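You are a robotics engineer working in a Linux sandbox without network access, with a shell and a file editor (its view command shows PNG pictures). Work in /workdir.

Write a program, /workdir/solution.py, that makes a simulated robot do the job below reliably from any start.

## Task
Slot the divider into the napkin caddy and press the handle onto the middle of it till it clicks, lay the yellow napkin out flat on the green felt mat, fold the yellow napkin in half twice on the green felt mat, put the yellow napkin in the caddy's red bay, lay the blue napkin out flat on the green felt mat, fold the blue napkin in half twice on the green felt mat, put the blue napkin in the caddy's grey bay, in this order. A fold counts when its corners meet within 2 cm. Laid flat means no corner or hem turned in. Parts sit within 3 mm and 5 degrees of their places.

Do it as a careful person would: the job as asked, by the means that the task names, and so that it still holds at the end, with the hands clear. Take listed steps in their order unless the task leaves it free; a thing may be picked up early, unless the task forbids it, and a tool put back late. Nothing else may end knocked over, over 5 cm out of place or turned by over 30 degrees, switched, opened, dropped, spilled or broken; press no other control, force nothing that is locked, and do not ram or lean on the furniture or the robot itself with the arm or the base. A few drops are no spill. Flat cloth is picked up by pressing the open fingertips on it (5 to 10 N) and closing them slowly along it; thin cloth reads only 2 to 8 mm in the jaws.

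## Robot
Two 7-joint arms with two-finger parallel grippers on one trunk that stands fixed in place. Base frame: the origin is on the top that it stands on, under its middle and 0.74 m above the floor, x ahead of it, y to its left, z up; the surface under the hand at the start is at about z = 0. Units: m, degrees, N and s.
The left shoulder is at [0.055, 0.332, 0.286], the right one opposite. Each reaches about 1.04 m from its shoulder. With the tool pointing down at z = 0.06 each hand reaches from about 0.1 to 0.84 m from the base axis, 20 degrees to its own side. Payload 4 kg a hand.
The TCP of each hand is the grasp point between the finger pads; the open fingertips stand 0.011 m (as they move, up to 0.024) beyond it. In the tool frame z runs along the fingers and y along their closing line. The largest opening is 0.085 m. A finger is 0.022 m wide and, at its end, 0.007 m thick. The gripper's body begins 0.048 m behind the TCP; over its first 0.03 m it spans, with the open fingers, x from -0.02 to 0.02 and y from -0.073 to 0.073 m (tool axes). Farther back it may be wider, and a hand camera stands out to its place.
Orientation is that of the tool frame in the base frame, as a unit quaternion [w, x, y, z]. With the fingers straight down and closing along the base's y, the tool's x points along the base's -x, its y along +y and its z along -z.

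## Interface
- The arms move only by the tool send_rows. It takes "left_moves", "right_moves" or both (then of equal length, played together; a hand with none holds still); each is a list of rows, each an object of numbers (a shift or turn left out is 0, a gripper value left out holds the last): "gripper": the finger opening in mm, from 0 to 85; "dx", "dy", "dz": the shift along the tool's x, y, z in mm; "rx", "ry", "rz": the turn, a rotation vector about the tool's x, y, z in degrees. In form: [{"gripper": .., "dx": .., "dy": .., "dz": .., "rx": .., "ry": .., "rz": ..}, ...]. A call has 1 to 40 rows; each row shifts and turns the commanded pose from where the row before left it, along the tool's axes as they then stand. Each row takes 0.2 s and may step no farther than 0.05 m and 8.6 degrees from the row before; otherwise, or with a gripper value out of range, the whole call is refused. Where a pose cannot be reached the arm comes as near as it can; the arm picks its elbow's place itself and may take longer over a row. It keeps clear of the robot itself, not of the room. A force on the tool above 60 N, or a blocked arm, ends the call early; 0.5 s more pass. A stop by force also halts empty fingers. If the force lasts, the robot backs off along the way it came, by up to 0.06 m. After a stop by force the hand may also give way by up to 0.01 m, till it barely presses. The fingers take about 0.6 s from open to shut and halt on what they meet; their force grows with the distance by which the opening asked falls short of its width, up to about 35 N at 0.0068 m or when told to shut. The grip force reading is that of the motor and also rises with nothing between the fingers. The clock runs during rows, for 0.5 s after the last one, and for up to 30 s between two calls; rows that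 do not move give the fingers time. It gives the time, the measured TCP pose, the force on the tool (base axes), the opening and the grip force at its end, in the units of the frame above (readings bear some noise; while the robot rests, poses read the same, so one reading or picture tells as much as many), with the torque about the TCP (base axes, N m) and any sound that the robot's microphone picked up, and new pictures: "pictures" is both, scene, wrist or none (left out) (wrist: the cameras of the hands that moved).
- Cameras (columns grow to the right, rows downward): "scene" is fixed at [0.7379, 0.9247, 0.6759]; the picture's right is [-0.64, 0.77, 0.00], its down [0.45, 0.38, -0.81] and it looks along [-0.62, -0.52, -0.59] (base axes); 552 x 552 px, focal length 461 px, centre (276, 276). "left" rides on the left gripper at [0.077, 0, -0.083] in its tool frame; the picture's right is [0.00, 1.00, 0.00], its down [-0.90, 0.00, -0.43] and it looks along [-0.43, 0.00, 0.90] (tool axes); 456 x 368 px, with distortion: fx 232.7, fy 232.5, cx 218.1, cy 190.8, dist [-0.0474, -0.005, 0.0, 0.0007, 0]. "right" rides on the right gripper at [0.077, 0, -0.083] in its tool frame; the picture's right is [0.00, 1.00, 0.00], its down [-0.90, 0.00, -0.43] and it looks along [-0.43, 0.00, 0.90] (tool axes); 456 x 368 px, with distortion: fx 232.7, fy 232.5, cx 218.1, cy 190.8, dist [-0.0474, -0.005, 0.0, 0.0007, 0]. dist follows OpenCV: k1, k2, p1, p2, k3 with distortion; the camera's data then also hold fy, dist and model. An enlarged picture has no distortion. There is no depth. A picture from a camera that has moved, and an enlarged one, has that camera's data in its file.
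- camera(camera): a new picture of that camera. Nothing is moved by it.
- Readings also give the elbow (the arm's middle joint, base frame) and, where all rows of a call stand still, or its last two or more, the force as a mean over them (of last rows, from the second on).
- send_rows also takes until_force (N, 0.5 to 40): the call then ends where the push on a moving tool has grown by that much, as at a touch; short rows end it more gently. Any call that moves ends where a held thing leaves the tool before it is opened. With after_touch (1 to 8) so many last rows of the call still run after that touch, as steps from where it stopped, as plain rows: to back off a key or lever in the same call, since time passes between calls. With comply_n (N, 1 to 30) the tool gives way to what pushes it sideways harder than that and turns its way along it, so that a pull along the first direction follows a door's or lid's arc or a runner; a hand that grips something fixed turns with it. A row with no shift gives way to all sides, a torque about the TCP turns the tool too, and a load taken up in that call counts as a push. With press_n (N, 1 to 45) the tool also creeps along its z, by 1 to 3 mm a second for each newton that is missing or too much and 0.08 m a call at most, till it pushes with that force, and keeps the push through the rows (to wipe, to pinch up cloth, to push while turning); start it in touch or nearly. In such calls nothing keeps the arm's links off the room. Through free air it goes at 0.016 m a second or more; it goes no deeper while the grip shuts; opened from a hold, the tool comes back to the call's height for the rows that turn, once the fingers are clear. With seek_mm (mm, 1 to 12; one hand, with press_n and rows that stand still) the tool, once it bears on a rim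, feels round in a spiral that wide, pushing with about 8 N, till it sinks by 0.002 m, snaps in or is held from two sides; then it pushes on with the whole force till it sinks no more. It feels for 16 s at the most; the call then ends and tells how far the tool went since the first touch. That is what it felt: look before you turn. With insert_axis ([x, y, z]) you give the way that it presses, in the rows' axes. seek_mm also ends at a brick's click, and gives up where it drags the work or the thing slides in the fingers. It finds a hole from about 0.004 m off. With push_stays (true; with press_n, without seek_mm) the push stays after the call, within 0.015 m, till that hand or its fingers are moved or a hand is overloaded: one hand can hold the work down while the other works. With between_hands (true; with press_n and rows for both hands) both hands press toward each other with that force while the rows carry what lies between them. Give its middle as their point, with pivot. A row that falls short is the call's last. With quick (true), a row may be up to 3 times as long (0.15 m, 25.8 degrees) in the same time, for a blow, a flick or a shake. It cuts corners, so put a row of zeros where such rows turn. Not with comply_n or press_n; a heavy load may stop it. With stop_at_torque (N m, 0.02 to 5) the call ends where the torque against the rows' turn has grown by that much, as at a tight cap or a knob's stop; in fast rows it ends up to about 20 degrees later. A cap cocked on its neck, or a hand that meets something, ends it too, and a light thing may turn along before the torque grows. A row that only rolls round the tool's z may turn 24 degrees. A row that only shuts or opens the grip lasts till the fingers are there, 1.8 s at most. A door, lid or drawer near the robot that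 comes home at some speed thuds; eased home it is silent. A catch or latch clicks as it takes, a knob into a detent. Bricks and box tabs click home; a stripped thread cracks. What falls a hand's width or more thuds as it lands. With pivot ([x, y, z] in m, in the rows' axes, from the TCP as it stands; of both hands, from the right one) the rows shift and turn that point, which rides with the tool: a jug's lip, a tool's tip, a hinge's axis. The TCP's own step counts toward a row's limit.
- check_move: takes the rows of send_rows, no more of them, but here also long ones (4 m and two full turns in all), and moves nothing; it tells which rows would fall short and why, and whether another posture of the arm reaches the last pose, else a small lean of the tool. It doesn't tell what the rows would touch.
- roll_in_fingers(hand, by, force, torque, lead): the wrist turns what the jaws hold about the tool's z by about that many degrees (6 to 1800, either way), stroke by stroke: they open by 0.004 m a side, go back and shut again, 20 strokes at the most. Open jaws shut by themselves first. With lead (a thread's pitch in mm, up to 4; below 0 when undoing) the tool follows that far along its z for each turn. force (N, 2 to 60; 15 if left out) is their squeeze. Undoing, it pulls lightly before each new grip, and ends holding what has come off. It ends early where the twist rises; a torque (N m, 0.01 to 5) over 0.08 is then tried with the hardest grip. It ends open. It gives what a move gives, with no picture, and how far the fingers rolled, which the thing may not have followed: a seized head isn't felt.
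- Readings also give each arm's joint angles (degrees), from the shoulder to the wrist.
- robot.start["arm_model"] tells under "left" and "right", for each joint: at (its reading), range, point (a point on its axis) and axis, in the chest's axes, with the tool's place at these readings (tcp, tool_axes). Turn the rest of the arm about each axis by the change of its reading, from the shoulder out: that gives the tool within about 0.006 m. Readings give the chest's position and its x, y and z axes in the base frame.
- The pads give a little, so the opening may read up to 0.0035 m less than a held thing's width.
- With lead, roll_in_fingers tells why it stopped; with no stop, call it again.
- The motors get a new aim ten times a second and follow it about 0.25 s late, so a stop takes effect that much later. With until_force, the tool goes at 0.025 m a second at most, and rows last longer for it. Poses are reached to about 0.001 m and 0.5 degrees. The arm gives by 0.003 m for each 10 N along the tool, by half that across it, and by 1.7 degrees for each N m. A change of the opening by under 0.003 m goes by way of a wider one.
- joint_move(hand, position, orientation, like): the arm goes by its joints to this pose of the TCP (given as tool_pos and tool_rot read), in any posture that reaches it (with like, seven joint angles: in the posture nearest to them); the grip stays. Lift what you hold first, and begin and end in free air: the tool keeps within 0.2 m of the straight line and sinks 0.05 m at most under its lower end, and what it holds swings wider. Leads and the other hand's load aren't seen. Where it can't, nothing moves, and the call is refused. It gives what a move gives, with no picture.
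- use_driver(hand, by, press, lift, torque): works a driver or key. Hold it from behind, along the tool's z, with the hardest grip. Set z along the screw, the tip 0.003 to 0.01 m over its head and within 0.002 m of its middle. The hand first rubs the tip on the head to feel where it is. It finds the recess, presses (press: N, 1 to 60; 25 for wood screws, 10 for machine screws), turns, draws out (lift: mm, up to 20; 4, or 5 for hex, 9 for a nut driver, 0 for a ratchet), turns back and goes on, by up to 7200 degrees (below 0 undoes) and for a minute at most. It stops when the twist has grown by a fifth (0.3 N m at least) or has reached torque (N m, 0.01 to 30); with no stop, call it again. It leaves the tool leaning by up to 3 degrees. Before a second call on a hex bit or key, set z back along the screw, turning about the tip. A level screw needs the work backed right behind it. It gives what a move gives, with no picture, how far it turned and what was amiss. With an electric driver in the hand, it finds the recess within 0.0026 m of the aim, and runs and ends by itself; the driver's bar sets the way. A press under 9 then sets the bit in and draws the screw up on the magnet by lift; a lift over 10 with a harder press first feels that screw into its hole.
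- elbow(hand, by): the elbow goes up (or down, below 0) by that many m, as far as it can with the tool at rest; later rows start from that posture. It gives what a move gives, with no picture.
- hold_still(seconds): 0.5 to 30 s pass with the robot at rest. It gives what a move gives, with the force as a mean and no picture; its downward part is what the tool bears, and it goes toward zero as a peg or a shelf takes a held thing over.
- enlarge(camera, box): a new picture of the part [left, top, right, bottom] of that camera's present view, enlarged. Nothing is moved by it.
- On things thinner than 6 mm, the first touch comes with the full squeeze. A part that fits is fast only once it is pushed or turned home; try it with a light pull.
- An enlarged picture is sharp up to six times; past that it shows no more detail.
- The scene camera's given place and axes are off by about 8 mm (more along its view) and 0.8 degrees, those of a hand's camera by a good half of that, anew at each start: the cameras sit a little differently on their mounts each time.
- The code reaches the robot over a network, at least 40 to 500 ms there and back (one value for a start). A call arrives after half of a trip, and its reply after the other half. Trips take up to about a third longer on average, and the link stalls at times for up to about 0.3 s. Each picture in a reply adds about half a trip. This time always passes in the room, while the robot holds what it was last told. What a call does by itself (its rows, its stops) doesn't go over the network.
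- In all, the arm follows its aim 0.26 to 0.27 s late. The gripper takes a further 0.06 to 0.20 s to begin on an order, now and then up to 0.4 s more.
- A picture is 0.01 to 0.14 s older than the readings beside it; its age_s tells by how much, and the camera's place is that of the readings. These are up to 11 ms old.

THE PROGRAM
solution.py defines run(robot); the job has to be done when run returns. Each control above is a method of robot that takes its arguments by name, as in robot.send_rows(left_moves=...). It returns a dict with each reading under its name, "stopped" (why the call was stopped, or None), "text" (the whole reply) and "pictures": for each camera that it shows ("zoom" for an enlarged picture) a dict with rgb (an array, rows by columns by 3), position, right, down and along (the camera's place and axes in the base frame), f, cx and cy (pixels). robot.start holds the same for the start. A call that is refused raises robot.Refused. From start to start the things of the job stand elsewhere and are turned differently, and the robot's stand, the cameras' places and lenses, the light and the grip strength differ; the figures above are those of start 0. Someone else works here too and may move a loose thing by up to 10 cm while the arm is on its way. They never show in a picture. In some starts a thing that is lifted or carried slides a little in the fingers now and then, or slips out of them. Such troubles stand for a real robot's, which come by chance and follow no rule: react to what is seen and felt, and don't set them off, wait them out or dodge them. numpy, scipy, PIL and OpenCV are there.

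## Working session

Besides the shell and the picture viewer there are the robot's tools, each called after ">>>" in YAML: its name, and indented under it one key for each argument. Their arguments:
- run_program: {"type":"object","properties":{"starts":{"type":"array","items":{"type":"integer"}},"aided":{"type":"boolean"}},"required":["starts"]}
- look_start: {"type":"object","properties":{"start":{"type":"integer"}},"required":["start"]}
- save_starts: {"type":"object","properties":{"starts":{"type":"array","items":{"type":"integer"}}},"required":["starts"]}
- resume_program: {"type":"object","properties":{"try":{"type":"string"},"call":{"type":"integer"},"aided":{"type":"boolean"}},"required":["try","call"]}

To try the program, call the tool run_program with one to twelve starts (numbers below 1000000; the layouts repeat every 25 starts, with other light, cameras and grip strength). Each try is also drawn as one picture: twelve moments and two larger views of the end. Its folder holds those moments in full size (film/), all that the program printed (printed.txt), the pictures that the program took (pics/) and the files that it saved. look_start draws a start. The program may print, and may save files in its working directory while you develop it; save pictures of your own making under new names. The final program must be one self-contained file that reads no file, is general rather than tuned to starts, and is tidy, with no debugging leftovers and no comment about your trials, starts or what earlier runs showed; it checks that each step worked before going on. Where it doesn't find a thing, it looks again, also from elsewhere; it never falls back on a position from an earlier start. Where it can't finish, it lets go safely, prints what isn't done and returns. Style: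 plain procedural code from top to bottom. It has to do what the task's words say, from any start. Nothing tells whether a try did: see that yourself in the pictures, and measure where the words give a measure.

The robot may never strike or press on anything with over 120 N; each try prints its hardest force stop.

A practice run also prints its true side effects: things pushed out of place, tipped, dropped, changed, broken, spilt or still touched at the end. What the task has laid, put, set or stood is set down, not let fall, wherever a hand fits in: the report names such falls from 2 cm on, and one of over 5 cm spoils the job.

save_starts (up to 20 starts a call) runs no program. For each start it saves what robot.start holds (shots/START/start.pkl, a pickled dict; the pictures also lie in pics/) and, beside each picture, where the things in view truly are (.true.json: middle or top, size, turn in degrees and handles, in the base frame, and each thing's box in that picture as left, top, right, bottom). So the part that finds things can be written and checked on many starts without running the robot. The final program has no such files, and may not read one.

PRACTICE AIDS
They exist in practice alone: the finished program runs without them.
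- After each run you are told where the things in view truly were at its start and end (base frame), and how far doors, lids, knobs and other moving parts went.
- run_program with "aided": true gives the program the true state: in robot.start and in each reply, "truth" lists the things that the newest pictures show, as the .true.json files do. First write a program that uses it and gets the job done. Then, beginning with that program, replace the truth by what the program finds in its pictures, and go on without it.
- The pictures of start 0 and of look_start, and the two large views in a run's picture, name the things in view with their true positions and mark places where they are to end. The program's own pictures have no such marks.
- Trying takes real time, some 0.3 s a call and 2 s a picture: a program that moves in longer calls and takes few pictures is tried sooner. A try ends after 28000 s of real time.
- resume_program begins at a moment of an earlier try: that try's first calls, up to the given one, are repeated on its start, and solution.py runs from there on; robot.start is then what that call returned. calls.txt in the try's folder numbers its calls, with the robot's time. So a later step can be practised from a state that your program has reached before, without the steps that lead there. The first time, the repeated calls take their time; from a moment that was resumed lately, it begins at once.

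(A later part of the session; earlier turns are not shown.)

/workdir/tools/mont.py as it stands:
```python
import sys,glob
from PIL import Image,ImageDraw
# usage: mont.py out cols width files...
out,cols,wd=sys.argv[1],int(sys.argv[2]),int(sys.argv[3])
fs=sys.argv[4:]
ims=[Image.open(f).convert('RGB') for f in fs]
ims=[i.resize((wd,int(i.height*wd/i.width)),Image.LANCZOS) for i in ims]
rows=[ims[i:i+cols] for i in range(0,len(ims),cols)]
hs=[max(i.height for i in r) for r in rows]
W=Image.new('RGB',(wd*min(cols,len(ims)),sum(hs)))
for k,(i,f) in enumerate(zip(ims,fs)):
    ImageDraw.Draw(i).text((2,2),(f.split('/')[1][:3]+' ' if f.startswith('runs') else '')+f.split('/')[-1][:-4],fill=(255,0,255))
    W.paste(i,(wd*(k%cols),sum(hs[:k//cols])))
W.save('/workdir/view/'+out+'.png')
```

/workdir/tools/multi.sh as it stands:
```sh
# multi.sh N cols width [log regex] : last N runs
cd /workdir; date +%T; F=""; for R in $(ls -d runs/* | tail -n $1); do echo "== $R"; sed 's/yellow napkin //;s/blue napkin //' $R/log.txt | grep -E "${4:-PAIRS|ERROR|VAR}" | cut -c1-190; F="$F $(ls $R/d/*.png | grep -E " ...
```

>>> resume_program:
  try: "067_start503"
  call: 52
  aided: true

```text
start 503: the program ran to its end; ended at 281 s after 63 calls; force stops 0; side effects: caddy divider is still touched; picture: runs/069_start503/film.png
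truly, at the start (base frame, m): napkin caddy middle [0.216, 0.725, 0.02], turned 90.0 degrees; caddy divider middle [0.131, 0.726, 0.044], turned 90.0 degrees; caddy handle middle [0.306, 0.725, 0.017], turned 100.0 degrees; yellow napkin middle [0.381, 0.18, 0.02], its own corners [[0.356, 0.071, 0.001], [0.432, 0.139, 0.002], [0.328, 0.29, 0.006], [0.326, 0.157, 0.001]], 28% lying open; green felt mat top [0.25, 0.425, 0.003], turned 90.0 degrees; caddy's red bay top [0.307, 0.725, 0.006], turned 90.0 degrees; blue napkin middle [0.108, 0.119, 0.017], its own corners [[0.115, 0.084, 0.01], [0.019, 0.133, 0.009], [0.034, 0.212, 0.003], [0.212, 0.145, 0.001]], 37% lying open; caddy's grey bay top [0.126, 0.726, 0.006], turned 90.0 degrees; teal sock middle [0.27, -0.06, 0.004], its own corners (two of the hem, then the upper outer ends) [[0.413, -0.092, 0.005], [0.276, 0.006, 0.005], [0.119, -0.072, 0.006], [0.147, -0.122, 0.007]], the middle of its top edge [0.299, -0.064, 0.001], 100% lying open; teal sock middle [0.27, -0.165, 0.004], its own corners (two of the hem, then the upper outer ends) [[0.413, -0.197, 0.005], [0.276, -0.099, 0.005], [0.119, -0.177, 0.006], [0.147, -0.227, 0.007]], the middle of its top edge [0.299, -0.169, 0.001], 100% lying open
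truly, at the end (base frame, m): napkin caddy middle [0.216, 0.725, 0.02], turned 90.0 degrees; caddy divider middle [0.382, 0.457, 0.052], turned -90.0 degrees; caddy handle middle [0.306, 0.725, 0.017], turned 100.0 degrees; yellow napkin middle [0.381, 0.18, 0.02], its own corners [[0.356, 0.071, 0.001], [0.432, 0.139, 0.002], [0.328, 0.29, 0.006], [0.326, 0.157, 0.001]], 28% lying open; green felt mat top [0.25, 0.425, 0.003], turned 90.0 degrees; caddy's red bay top [0.307, 0.725, 0.006], turned 90.0 degrees; blue napkin middle [0.108, 0.119, 0.017], its own corners [[0.115, 0.084, 0.01], [0.019, 0.133, 0.009], [0.034, 0.212, 0.003], [0.212, 0.145, 0.001]], 37% lying open; caddy's grey bay top [0.126, 0.726, 0.006], turned 90.0 degrees; teal sock middle [0.27, -0.06, 0.004], its own corners (two of the hem, then the upper outer ends) [[0.413, -0.092, 0.005], [0.276, 0.006, 0.005], [0.119, -0.072, 0.006], [0.147, -0.122, 0.007]], the middle of its top edge [0.299, -0.064, 0.001], 100% lying open; teal sock middle [0.27, -0.165, 0.004], its own corners (two of the hem, then the upper outer ends) [[0.413, -0.197, 0.005], [0.276, -0.099, 0.005], [0.119, -0.177, 0.006], [0.147, -0.227, 0.007]], the middle of its top edge [0.299, -0.169, 0.001], 100% lying open
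Setback: stopped in row 11 (left hand): the held thing left the tool; the commanded pose is now the measured one
Setback: stopped in row 7 (left hand): the held thing left the tool; the commanded pose is now the measured one
```

>>> resume_program:
  try: "068_start503"
  call: 95
  aided: true

```text
start 503: the program ran to its end; ended at 297 s after 18 calls; force stops 0; side effects: none; picture: runs/070_start503/film.png
truly, at the start (base frame, m): napkin caddy middle [0.216, 0.725, 0.02], turned 90.0 degrees; caddy divider middle [0.131, 0.726, 0.044], turned 90.0 degrees; caddy handle middle [0.306, 0.725, 0.017], turned 100.0 degrees; yellow napkin middle [0.381, 0.18, 0.02], its own corners [[0.356, 0.071, 0.001], [0.432, 0.139, 0.002], [0.328, 0.29, 0.006], [0.326, 0.157, 0.001]], 28% lying open; green felt mat top [0.25, 0.425, 0.003], turned 90.0 degrees; caddy's red bay top [0.307, 0.725, 0.006], turned 90.0 degrees; blue napkin middle [0.108, 0.119, 0.017], its own corners [[0.115, 0.084, 0.01], [0.019, 0.133, 0.009], [0.034, 0.212, 0.003], [0.212, 0.145, 0.001]], 37% lying open; caddy's grey bay top [0.126, 0.726, 0.006], turned 90.0 degrees; teal sock middle [0.27, -0.06, 0.004], its own corners (two of the hem, then the upper outer ends) [[0.413, -0.092, 0.005], [0.276, 0.006, 0.005], [0.119, -0.072, 0.006], [0.147, -0.122, 0.007]], the middle of its top edge [0.299, -0.064, 0.001], 100% lying open; teal sock middle [0.27, -0.165, 0.004], its own corners (two of the hem, then the upper outer ends) [[0.413, -0.197, 0.005], [0.276, -0.099, 0.005], [0.119, -0.177, 0.006], [0.147, -0.227, 0.007]], the middle of its top edge [0.299, -0.169, 0.001], 100% lying open
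truly, at the end (base frame, m): napkin caddy middle [0.216, 0.725, 0.02], turned 90.0 degrees; caddy divider middle [0.131, 0.726, 0.044], turned 90.0 degrees; caddy handle middle [0.306, 0.725, 0.017], turned 100.0 degrees; yellow napkin middle [0.366, 0.335, 0.01], its own corners [[0.392, 0.392, 0.004], [0.449, 0.369, 0.005], [0.414, 0.434, 0.004], [0.428, 0.4, 0.004]], 30% lying open; green felt mat top [0.25, 0.425, 0.003], turned 90.0 degrees; caddy's red bay top [0.307, 0.725, 0.006], turned 90.0 degrees; blue napkin middle [0.108, 0.119, 0.017], its own corners [[0.115, 0.084, 0.01], [0.019, 0.133, 0.009], [0.034, 0.212, 0.003], [0.212, 0.145, 0.001]], 37% lying open; caddy's grey bay top [0.126, 0.726, 0.006], turned 90.0 degrees; teal sock middle [0.27, -0.06, 0.004], its own corners (two of the hem, then the upper outer ends) [[0.413, -0.092, 0.005], [0.276, 0.006, 0.005], [0.119, -0.072, 0.006], [0.147, -0.122, 0.007]], the middle of its top edge [0.299, -0.064, 0.001], 100% lying open; teal sock middle [0.27, -0.165, 0.004], its own corners (two of the hem, then the upper outer ends) [[0.413, -0.197, 0.005], [0.276, -0.099, 0.005], [0.119, -0.177, 0.006], [0.147, -0.227, 0.007]], the middle of its top edge [0.299, -0.169, 0.001], 100% lying open
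```

```bash
cd /workdir && bash tools/multi.sh 2 4 400 'PAIRS|ERROR|NOTE|HALF|rough div|sunk|TRUTH fold' 'strip|half|fold2|side'
```

```text
00:15:33
== runs/069_start503
[26 191s] rough divider [0.3481 0.5125 0.0374] [0.0089 0.0074 0.9999] [0.49]
[33 210s] ERROR Setback('stopped in row 11 (left hand): the held thing left the tool; the commanded pose is now the measured one') slot_divider:1070 > insert_divider:1079 > measure_divider:1
[41 226s] rough divider [0.355  0.5039 0.0376] [0.0032 0.0007 1.    ] [0.69]
[47 242s] ERROR Setback('stopped in row 7 (left hand): the held thing left the tool; the commanded pose is now the measured one') slot_divider:1070 > insert_divider:1079 > measure_divider:10
[55 258s] rough divider [0.3559 0.5033 0.0376] [0.0043 0.0002 1.    ] [0.67]
[63 281s] ERROR KeyError('scene') <lambda>:1709 > slot_divider:1070 > insert_divider:1079 > measure_divider:1031 > close_up:524
== runs/070_start503
[98 258s] NOTE depth 29
[102 272s] NOTE W 0.002
[106 282s] TRUTH HALF [[0.284, 0.386, 0.119], [0.448, 0.369, 0.005], [0.414, 0.434, 0.004], [0.3, 0.395, 0.139]] 0.37 0.158 [0.327, 0.335, 0.05]
[106 282s] NOTE end 26 10 165
[113 296s] TRUTH fold2 [[0.392, 0.392, 0.004], [0.449, 0.369, 0.005], [0.414, 0.434, 0.004], [0.428, 0.4, 0.004]] 0.3 0.033 [0.366, 0.335, 0.01]
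[113 296s] PAIRS [36, 36, 37, 47, 61, 73] [0.3665 0.3441] 5.4228 [0.0751 0.0779]ls: cannot access 'runs/069_start503/d/*.png': No such file or directory
```

View /workdir/view/a.png

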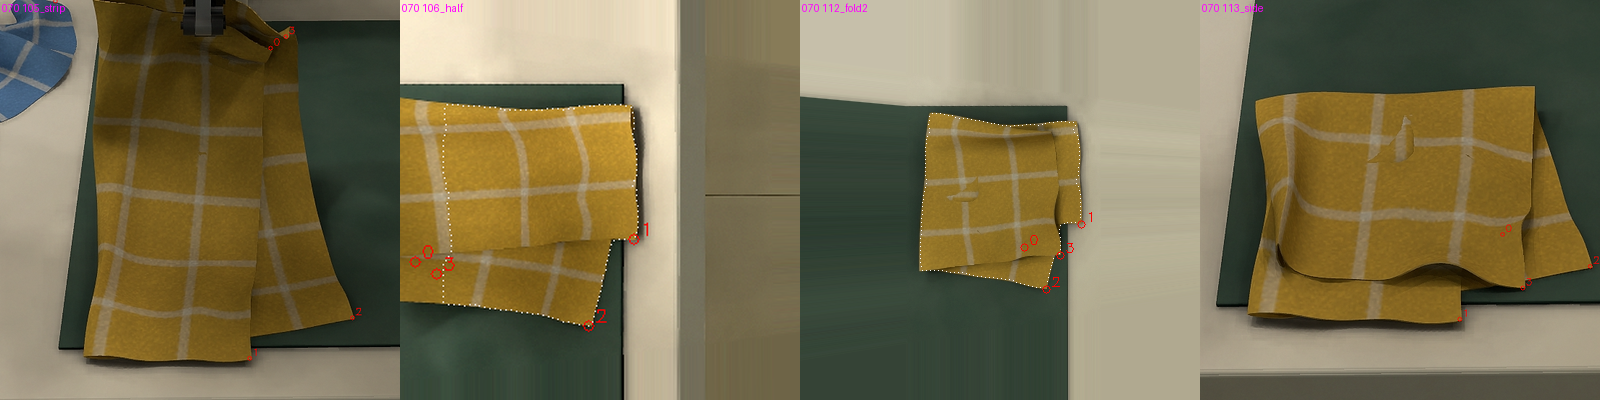

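```bash
cd /workdir && wc -l src/*.py exp/*.py && cat src/10_core.py
```

```text
   407 src/10_core.py
   255 src/20_vision.py
   132 src/30_survey.py
   334 src/40_caddy.py
   115 src/50_cloth.py
   255 src/60_spread.py
   174 src/70_fold.py
    89 src/80_run.py
   104 src/90_dev.py
   121 src/xlib.py
     8 exp/all.py
     6 exp/c1.py
     9 exp/c2.py
    14 exp/c3.py
     8 exp/c4.py
    12 exp/common.py
     9 exp/e1.py
    12 exp/e10.py
    13 exp/e11.py
    23 exp/e12.py
    11 exp/e13.py
    18 exp/e14.py
    17 exp/e15.py
    36 exp/e2.py
    19 exp/e3.py
    20 exp/e4.py
    24 exp/e5.py
    29 exp/e6.py
    24 exp/e7.py
    18 exp/e8.py
    20 exp/e9.py
     8 exp/f1.py
     6 exp/f2.py
    26 exp/f3.py
    25 exp/g1.py
    23 exp/g2.py
     5 exp/go.py
    11 exp/i1.py
   178 exp/old_cloth.py
    25 exp/old_common.py
    73 exp/old_fold.py
   158 exp/old_fold2.py
   212 exp/old_spread.py
    24 exp/p1.py
    22 exp/r1.py
     6 exp/s1.py
    23 exp/s2.py
    18 exp/s3.py
    29 exp/s4.py
     9 exp/u1.py
  3217 total
"""Assemble the napkin caddy, then spread, fold and stow the yellow and the blue napkin.

Lengths are in m and angles in degrees, in the robot's base frame. A hand's "stance" is
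[x, y, z, yaw, lean_x, lean_y]: the place of its shut fingertips, the heading of its camera side,
and how far the fingers lean from straight down toward x and y. A "pose" is (TCP, rotation matrix).
"""
import cv2
import numpy as np
from scipy import ndimage
from scipy.optimize import least_squares
from scipy.spatial.transform import Rotation

HANDS = ("left", "right")
CAMERAS = ("left", "right", "scene")
OTHER = {"left": "right", "right": "left"}
UPPER_ARM, FOREARM, WRIST_TO_TCP, TCP_TO_TIP = 0.4208, 0.3143, 0.3095, 0.024
GIVE = np.array([0.00015, 0.00015, 0.0003])
CAMERA_AT = np.array([0.077, 0.0, -0.083])
CAMERA_AXES = np.array([[0, 1, 0], [-0.903, 0, -0.4296], [-0.4296, 0, 0.903]])
REST = {"left": np.array([0.2, 0.72, 0.22, 0, 0, 0]), "right": np.array([0.35, -0.1, 0.22, 60, 0, 0])}
# Balls that cover a hand: x, y, z in the tool frame, and radius.
HAND_BALLS = np.array([
    [0, 0, 0.005, 0.022], [0, 0.02, -0.02, 0.026], [0, -0.02, -0.02, 0.026],
    [0, 0.042, -0.057, 0.028], [0, -0.042, -0.057, 0.028], [0, 0, -0.11, 0.046], [-0.032, 0, -0.09, 0.03],
    [0.079, 0, -0.089, 0.027], [0.06, 0.025, -0.14, 0.029], [0.06, -0.025, -0.14, 0.029],
    [0, 0, -0.16, 0.043], [0, 0, -0.21, 0.043], [0, 0, -0.26, 0.048], [0, 0, -0.31, 0.058]])
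UP = np.array([0.0, 0.0, 1.0])
MAT_TOP = 0.003

# The robot, its last reply, the poses it was last told, and what has been measured so far.
STATE = {}


class Setback(Exception):
    """A step did not work out; the caller looks again or gives up."""


# ---------------------------------------------------------------- geometry

def unit(vector):
    return np.asarray(vector, float) / max(np.linalg.norm(vector), 1e-12)


def heading(vector):
    return float(np.degrees(np.arctan2(vector[1], vector[0])))


def toward(angle):
    return np.array([np.cos(np.radians(angle)), np.sin(np.radians(angle))])


def wrap(angle, period=360):
    return (angle + period / 2) % period - period / 2


def turn(axes, angles):
    return Rotation.from_euler(axes, angles, degrees=True).as_matrix()


def joined(pose, inner):
    """The pose that is given as inner in the axes of pose."""
    return pose[0] + pose[1] @ inner[0], pose[1] @ inner[1]


def inverse(pose):
    return -pose[1].T @ pose[0], pose[1].T


def stance(xy, z, yaw, lean=(0, 0)):
    return np.array([xy[0], xy[1], z, yaw, lean[0], lean[1]], float)


def at_height(s, z):
    return np.r_[s[:2], z, s[3:]]


def pose_of(stances):
    s = np.asarray(stances, float)
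    zero = np.zeros(s.shape[:-1])
    lean = Rotation.from_rotvec(np.stack([s[..., 5], -s[..., 4], zero], -1), degrees=True)
    yaw = Rotation.from_rotvec(np.stack([zero, zero, s[..., 3]], -1), degrees=True)
    rot = (lean * yaw).as_matrix() * [1, -1, -1]
    return s[..., :3] - TCP_TO_TIP * rot[..., 2], rot


def stance_of(pose):
    pos, rot = pose
    lean = unit(rot[:2, 2]) * np.degrees(np.arccos(np.clip(-rot[2, 2], -1, 1)))
    upright = Rotation.from_rotvec([-lean[1], lean[0], 0], degrees=True).as_matrix() @ rot
    return np.r_[pos + TCP_TO_TIP * rot[:, 2], heading(upright[:, 0]), lean]


def drawn_back(s, by):
    """A stance shifted back along the fingers."""
    return np.r_[s[:3] - by * pose_of(s)[1][:, 2], s[3:]]


# ---------------------------------------------------------------- model of the arms

def solve_arm(hand, pos, rot):
    """Elbow-up joint angles (without the third joint), elbows and wrists for arrays of poses."""
    shoulder = STATE["shoulder"][hand]
    wrist = pos - WRIST_TO_TCP * rot[:, :, 2]
    w = wrist - shoulder
    azimuth = np.arctan2(w[:, 1], w[:, 0])
    bend = np.arccos(np.clip(((w ** 2).sum(1) - UPPER_ARM ** 2 - FOREARM ** 2) / (2 * UPPER_ARM * FOREARM), -1, 1))
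    pitch = (np.arctan2(np.hypot(w[:, 0], w[:, 1]), w[:, 2])
             - np.arctan2(FOREARM * np.sin(bend), UPPER_ARM + FOREARM * np.cos(bend)))
    elbow = shoulder + UPPER_ARM * np.c_[np.sin(pitch) * np.cos(azimuth), np.sin(pitch) * np.sin(azimuth), np.cos(pitch)]
    m = Rotation.from_euler("ZY", np.c_[azimuth, pitch + bend]).inv().as_matrix() @ rot * [-1, -1, 1]
    joints = np.c_[azimuth, pitch, bend, np.arctan2(m[:, 1, 2], m[:, 0, 2]),
                   np.arccos(np.clip(m[:, 2, 2], -1, 1)), np.arctan2(m[:, 2, 1], -m[:, 2, 0])]
    return np.degrees(joints), elbow, wrist


def poses_of_joints(hand, joints):
    upper = turn("ZY", joints[:, :2])
    fore = turn("ZY", np.c_[joints[:, 0], joints[:, 1] + joints[:, 2]])
    rot = fore @ turn("ZYZ", joints[:, 3:]) * [-1, -1, 1]
    reach = UPPER_ARM * upper[:, :, 2] + FOREARM * fore[:, :, 2] + WRIST_TO_TCP * rot[:, :, 2]
    return STATE["shoulder"][hand] + reach, rot


def joints_at(hand, pose):
    return solve_arm(hand, pose[0][None], pose[1][None])[0][0]


def distance_to(points, boxes):
    return np.min([np.ones(points.shape[:-1])] + [np.linalg.norm(np.maximum(np.abs((points - middle) @ axes) - half, 0), axis=-1)
                                                  for middle, axes, half in boxes], 0)


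def clearance(points):
    """How far points are from the caddy and what stands in it."""
    return distance_to(points, STATE["obstacles"])


def arm_body(hand, pos, rot):
    """For arrays of poses: the balls that cover the arm (centres, radii), its ease, and its joint angles.

    Ease is the least margin to a joint's end, the robot's columns, the table and the caddy:
    below 0 a pose is out of the question, from 1 on it is comfortable.
    """
    pos, rot = np.reshape(pos, (-1, 3)), np.reshape(rot, (-1, 3, 3))
    q, elbow, wrist = solve_arm(hand, pos, rot)
    shoulder = STATE["shoulder"][hand]
    grip = pos[:, None] + np.einsum("nij,kj->nki", rot, HAND_BALLS[:, :3])
    links = [wrist + (elbow - wrist) * k for k in (0.2, 0.4, 0.6, 0.8, 1)]
    links += [elbow + (shoulder - elbow) * k for k in (0.2, 0.4, 0.6, 0.8)]
    centres = np.concatenate([grip, np.stack(links, 1)], 1)
    radii = np.r_[HAND_BALLS[:, 3], 0.05, 0.05, 0.05, 0.058, 0.068, 0.058, 0.055, 0.055, 0.06]
    outer, size = centres[:, :-5], radii[:-5]
    posts = [(s[:2], low, high, r) for s in STATE["shoulder"].values() for low, high, r in ((0, 0.3, 0.047), (0.27, 0.3, 0.066))]
    posts += [((0, 0), 0, 0.09, 0.05), ((-0.01, 0), 0, 2, 0.035)]
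    gap, wide = np.full(len(pos), 1.0), size + 0.008 * (np.arange(len(size)) < 5)
    for xy, low, high, radius in posts:
        beyond = outer[..., 2] - np.clip(outer[..., 2], low, high)
        gap = np.minimum(gap, (np.hypot(np.linalg.norm(outer[..., :2] - xy, axis=2), beyond) - wide - radius).min(1))
    over_table = np.linalg.norm(np.maximum(outer[..., ::2] - (STATE["front"], 0), 0), axis=-1)
    room = (np.minimum(over_table, clearance(outer)) - size)[:, 3:].min(1)
    ease = np.min([(q[:, 1] - 2) / 5, (143 - q[:, 2]) / 6, (q[:, 2] - 18) / 20, (135 - abs(q[:, 3])) / 40, (q[:, 4] - 5) / 14,
                   (113 - q[:, 4]) / 10, (168 - abs(q[:, 5])) / 25, (165 - abs(q[:, 0])) / 10,
                   (np.linalg.norm((wrist - shoulder)[:, :2], axis=1) - 0.14) / 0.06,
                   (gap - 0.014) / 0.016, (room - 0.002) / 0.01], 0)
    return centres, radii, ease, q


def gap_between(body, other):
    return (np.linalg.norm(body[0][:, :, None] - other[0][:, None], axis=3) - body[1][:, None] - other[1]).min((1, 2))


def ease_of(tracks):
    """The least ease along tracks of poses that are played together; a hand without a track holds still."""
    bodies = {hand: arm_body(hand, *tracks.get(hand, STATE["aim"][hand])) for hand in HANDS}
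    if any(np.abs(np.diff(bodies[hand][3], axis=0)).max(initial=0) > 90 for hand in tracks):
        return -1.0
    margins = [bodies[hand][2] for hand in tracks] + [(gap_between(*bodies.values()) - 0.008) / 0.025]
    # A track may begin in a tight spot as long as it gets no tighter.
    return min(m.min() if m[0] > 0.1 or len(m) == 1 else m.min() - m[0] + 0.1 for m in margins)


# ---------------------------------------------------------------- moving

def measured(hand):
    w, x, y, z = STATE["reply"][hand + "_tool_rot"]
    return np.array(STATE["reply"][hand + "_tool_pos"]), Rotation.from_quat([x, y, z, w]).as_matrix()


def opening(hand):
    return STATE["reply"][hand + "_grip_width"]


def force_on(hand):
    return np.array(STATE["reply"].get(hand + "_mean force", STATE["reply"][hand + "_contact_force"]))


def present(hand, near_yaw=0.0):
    s = stance_of(STATE["aim"][hand])
    s[3] = near_yaw + wrap(s[3] - near_yaw)
    return s


def send(rows, **options):
    """Send rows ({hand: list}). After a stop or a press, the hands' aims are where they have got to."""
    STATE["reply"] = STATE["robot"].send_rows(**{hand + "_moves": rows[hand] for hand in rows}, **options)
    STATE["heard"] += str(STATE["reply"].get("heard", ""))
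    STATE["grip"].update({hand: row["gripper"] for hand in rows for row in rows[hand] if "gripper" in row})
    if STATE["reply"]["stopped"] or "press_n" in options:
        for hand in rows:
            pos, rot = measured(hand)
            STATE["aim"][hand] = pos - rot @ (GIVE * (STATE["reply"][hand + "_contact_force"] @ rot)), rot
    return STATE["reply"]["stopped"]


def set_grip(hands, mm, wait=1):
    send({hand: [{"gripper": float(mm)}] + [{"dz": 0.0}] * wait for hand in hands})


def pause(hands, count=3):
    send({hand: [{"dz": 0.0}] * count for hand in hands})


def play(tracks, step=0.04, grip=None, settle=2, **options):
    """Follow finely sampled tracks of poses, easing in and out. Gives True if a touch ended the move.

    grip is an opening in mm, or a first and a last one.
    """
    cost = np.max([np.maximum(np.linalg.norm(np.diff(pos, axis=0), axis=1) / step,
                              Rotation.from_matrix(rot[:-1].transpose(0, 2, 1) @ rot[1:]).magnitude() / np.radians(7.5))
                   for pos, rot in tracks.values()], 0)
    progress = np.r_[0, np.cumsum(cost + 1e-9)]
    ramp = [0.25, 0.6] if step > 0.006 else []
    speeds = np.array(ramp + [1.0] * int(max(1, np.ceil(progress[-1] - 2 * sum(ramp)))) + ramp[::-1])
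    marks = np.interp(np.cumsum(speeds) / speeds.sum() * progress[-1], progress, np.arange(len(progress)))
    rows = {}
    for hand, (pos, rot) in tracks.items():
        p, r = STATE["aim"][hand]
        rows[hand] = []
        for mark in marks:
            i = min(int(mark), len(pos) - 2)
            p_next = pos[i] + (mark - i) * (pos[i + 1] - pos[i])
            r_next = rot[i] @ (Rotation.from_matrix(rot[i].T @ rot[i + 1]) ** (mark - i)).as_matrix()
            change = np.r_[r.T @ (p_next - p) * 1000, Rotation.from_matrix(r.T @ r_next).as_rotvec(degrees=True)]
            rows[hand].append(dict(zip(("dx", "dy", "dz", "rx", "ry", "rz"), change.tolist())))
            if grip is not None:
                rows[hand][-1]["gripper"] = round(float(np.interp(mark, (0, len(pos) - 1), np.resize(grip, 2))), 1)
            p, r = p_next, r_next
        rows[hand] += [{"dz": 0.0}] * settle
    for first in range(0, len(marks) + settle, 40):
        stopped = send({hand: rows[hand][first:first + 40] for hand in rows}, **options)
        if stopped and "until_force" in options and "as much as was asked" in stopped:
            return True
        if stopped and "left the tool" in stopped and all(STATE["grip"][hand] > 0 for hand in tracks):
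            # Cloth that only lay against the open fingers has come away from them.
            done = sum(np.linalg.norm(pos[:-1] - STATE["aim"][hand][0], axis=1) for hand, (pos, _) in tracks.items()).argmin()
            return play({hand: (pos[done:], rot[done:]) for hand, (pos, rot) in tracks.items()}, step, None, settle, **options)
        if stopped:
            raise Setback(stopped)
    for hand, (pos, rot) in tracks.items():
        if np.linalg.norm(measured(hand)[0] - pos[-1]) > (0.012 if settle else 0.025):
            STATE["aim"].update({moved: measured(moved) for moved in tracks})
            raise Setback(f"the {hand} hand fell short of its aim")
        p, r = measured(hand)
        trust = 0.3 if settle else 0.0
        STATE["aim"][hand] = pos[-1] + trust * (p - pos[-1]), rot[-1] @ (Rotation.from_matrix(rot[-1].T @ r) ** trust).as_matrix()
    return False


def track_through(stances, samples=12):
    stances = np.array(stances)
    marks = np.linspace(0, len(stances) - 1, samples * (len(stances) - 1) + 1)
    return pose_of(np.stack([np.interp(marks, np.arange(len(stances)), column) for column in stances.T], 1))


def move(ways, **options):
    """Go in straight lines through stances ({hand: list}), both hands in step."""
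    tracks = {hand: track_through([present(hand, way[0][3]), *way]) for hand, way in ways.items()}
    if ease_of(tracks) < -0.25:
        raise Setback("no clear way for the arms")
    return play(tracks, **options)


def shift(hands, offset, **options):
    return move({hand: [present(hand) + np.r_[offset, 0, 0, 0]] for hand in hands}, **options)


def travel(goals, **options):
    """Bring hands to stances through free air, by the joints, on a way that keeps the arms apart."""
    now = {hand: joints_at(hand, STATE["aim"][hand]) for hand in goals}
    end = {hand: joints_at(hand, pose_of(goals[hand])) for hand in goals}
    floor = {hand: min(present(hand)[2], goals[hand][2], 0.11) - 0.012 for hand in goals}
    routes = {}
    for hand in goals:
        a, b, rest = now[hand], end[hand], joints_at(hand, pose_of(REST[hand]))
        a_high, b_high = (joints_at(hand, pose_of(at_height(s, max(s[2], 0.17)))) for s in (present(hand), goals[hand]))
        routes[hand] = []
        for way in ([a, b], [a, a_high, b_high, b], [a, rest, rest, b]):
            for timing in ((0, 1), (0, 0.55), (0.45, 1)):
                marks = np.interp(np.linspace(0, 1, 97), timing, (0, len(way) - 1))
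                track = poses_of_joints(hand, np.stack([np.interp(marks, range(len(way)), j) for j in np.array(way).T], 1))
                tips = track[0] + TCP_TO_TIP * track[1][:, :, 2]
                if tips[:, 2].min() > floor[hand] and clearance(tips).min() > min(0.025, *(0.7 * clearance(tips[[0, -1]]))):
                    routes[hand].append(track)
    best, best_ease = None, 0.0
    for choice in sorted(np.ndindex(*[len(r) for r in routes.values()]), key=sum):
        tracks = {hand: routes[hand][i] for hand, i in zip(routes, choice)}
        ease = min(ease_of(tracks), 0.6)
        if ease > best_ease + (0.1 if best else 0):
            best, best_ease = tracks, ease
        if best_ease >= 0.5:
            break
    if best is None:
        raise Setback("no clear way for the arms")
    play(best, **options)
    for hand in goals:
        if np.linalg.norm(STATE["reply"][hand + "_elbow"] - solve_arm(hand, *best[hand])[1][-1]) > 0.11:
            STATE["reply"] = STATE["robot"].elbow(hand=hand, by=0.15)


def easiest(hand, stances, costs, other=None):
    """The stance that is cheapest and comfortable, with the other hand where it is or at the given stance."""
    body = arm_body(hand, *pose_of(stances))
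    other_pose = STATE["aim"][OTHER[hand]] if other is None else pose_of(other)
    ease = np.minimum(body[2], (gap_between(body, arm_body(OTHER[hand], *other_pose)) - 0.008) / 0.025)
    way = np.abs(body[3] - joints_at(hand, STATE["aim"][hand])).max(1)
    total = np.where(ease > 0.1, np.array(costs) + 2 * np.maximum(1 - ease, 0) + way / 300, np.inf)
    if not np.isfinite(total.min()):
        raise Setback(f"out of the {hand} hand's reach")
    return np.array(stances[int(total.argmin())])


def variants(wanted, slack):
    """Stances near a wanted one, with their departures from it and what these cost.

    slack tells how many degrees matter little: of twist, of lean about the closing line, and of lean along it.
    """
    steps = [np.linspace(-2, 2, count) if amount else [0] for amount, count in zip(slack, (5, 11, 7))]
    units = np.array(np.meshgrid(*steps)).reshape(3, -1).T
    away = units * slack
    yaw = wanted[3] + away[:, 0]
    lean = wanted[4:] + away[:, 1:2] * toward(yaw).T + away[:, 2:] * toward(yaw + 90).T
    stances = np.c_[np.tile(wanted[:3], (len(away), 1)), yaw, lean]
    if wanted[2] <= MAT_TOP:
        # On the table it is the fingertips' lower edge, not their middle, that has to be at the place.
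        across = pose_of(stances)[1][:, :, 0]
        stances[:, :3] += 0.009 * np.clip(across[:, 2:] / 0.17, -1, 1) * across
    return stances, away, (units ** 2).sum(1)


def cheapest_chain(stages, extra):
    """One variant from each stage, so that their costs and the changes between them add up to the least."""
    total, pointers = stages[0]["cost"] + extra[0], []
    for stage, more in zip(stages[1:], extra[1:]):
        through = total[:, None] + stage["change"]
        pointers.append(through.argmin(0))
        total = through.min(0) + stage["cost"] + more
    chain = [int(total.argmin())]
    for pointer in pointers[::-1]:
        chain.insert(0, int(pointer[chain[0]]))
    return chain, total.min()


def fit_ways(wanted, slacks, flips=(0, 180)):
    """Twist and lean the wanted stances ({hand: list}) till the arms can pass through them in step.

    A flip turns a hand about its fingers for the whole way; a hand without stances is at rest.
    Gives the cost and the ways, or (inf, None).
    """
    def strain(ease):
        return 3 * np.clip(1 - ease, 0, 1) ** 2 + 30 * np.maximum(0.2 - ease, 0)

    def stages_of(hand, flip):
        stages = []
        for s, slack in zip(wanted[hand], slacks):
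            stances, away, cost = variants(s + [0, 0, 0, flip, 0, 0], slack)
            centres, radii, ease, joints = arm_body(hand, *pose_of(stances))
            for body in resting:
                ease = np.minimum(ease, (gap_between((centres, radii), body) - 0.008) / 0.025)
            keep = ease >= min(0, ease.max())
            stage = {"stances": stances[keep], "away": away[keep], "joints": joints[keep], "body": (centres[keep], radii),
                     "cost": (cost + strain(ease))[keep]}
            if stages:
                stage["change"] = (((stages[-1]["away"][:, None] - stage["away"]) / 25) ** 2).sum(2) + (
                    np.abs(stages[-1]["joints"][:, None] - stage["joints"]).max(2) / 70) ** 4
            stages.append(stage)
        return stages

    resting = [arm_body(hand, *pose_of(REST[hand])) for hand in HANDS if hand not in wanted]
    options = {hand: [stages_of(hand, flip) for flip in flips] for hand in wanted}
    best = np.inf, None
    for choice in np.ndindex(*[len(flips)] * len(wanted)):
        stages = {hand: options[hand][i] for hand, i in zip(wanted, choice)}
        chains = {hand: cheapest_chain(stages[hand], [0] * len(slacks)) for hand in wanted}
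        if sum(cost for _, cost in chains.values()) > best[0]:
            continue
        for hand, weight in zip(HANDS * 3, (0.03, 0.1, 0.3, 1, 1, 1)) if len(wanted) == 2 else ():
            others = [(stage["body"][0][i:i + 1], stage["body"][1]) for stage, i in zip(stages[OTHER[hand]], chains[OTHER[hand]][0])]
            chains[hand] = cheapest_chain(stages[hand], [weight * strain((gap_between(stage["body"], other) - 0.008) / 0.025)
                                                         for stage, other in zip(stages[hand], others)])
        ways = {hand: [stage["stances"][i] for stage, i in zip(stages[hand], chains[hand][0])] for hand in wanted}
        cost = sum(cost for _, cost in chains.values())
        bodies = [arm_body(hand, *track_through(way, 6)) for hand, way in ways.items()]
        if cost < best[0] and min(body[2].min() for body in bodies) > -0.1 and gap_between(*bodies, *resting).min() > 0.008:
            best = cost, ways
    return best
```

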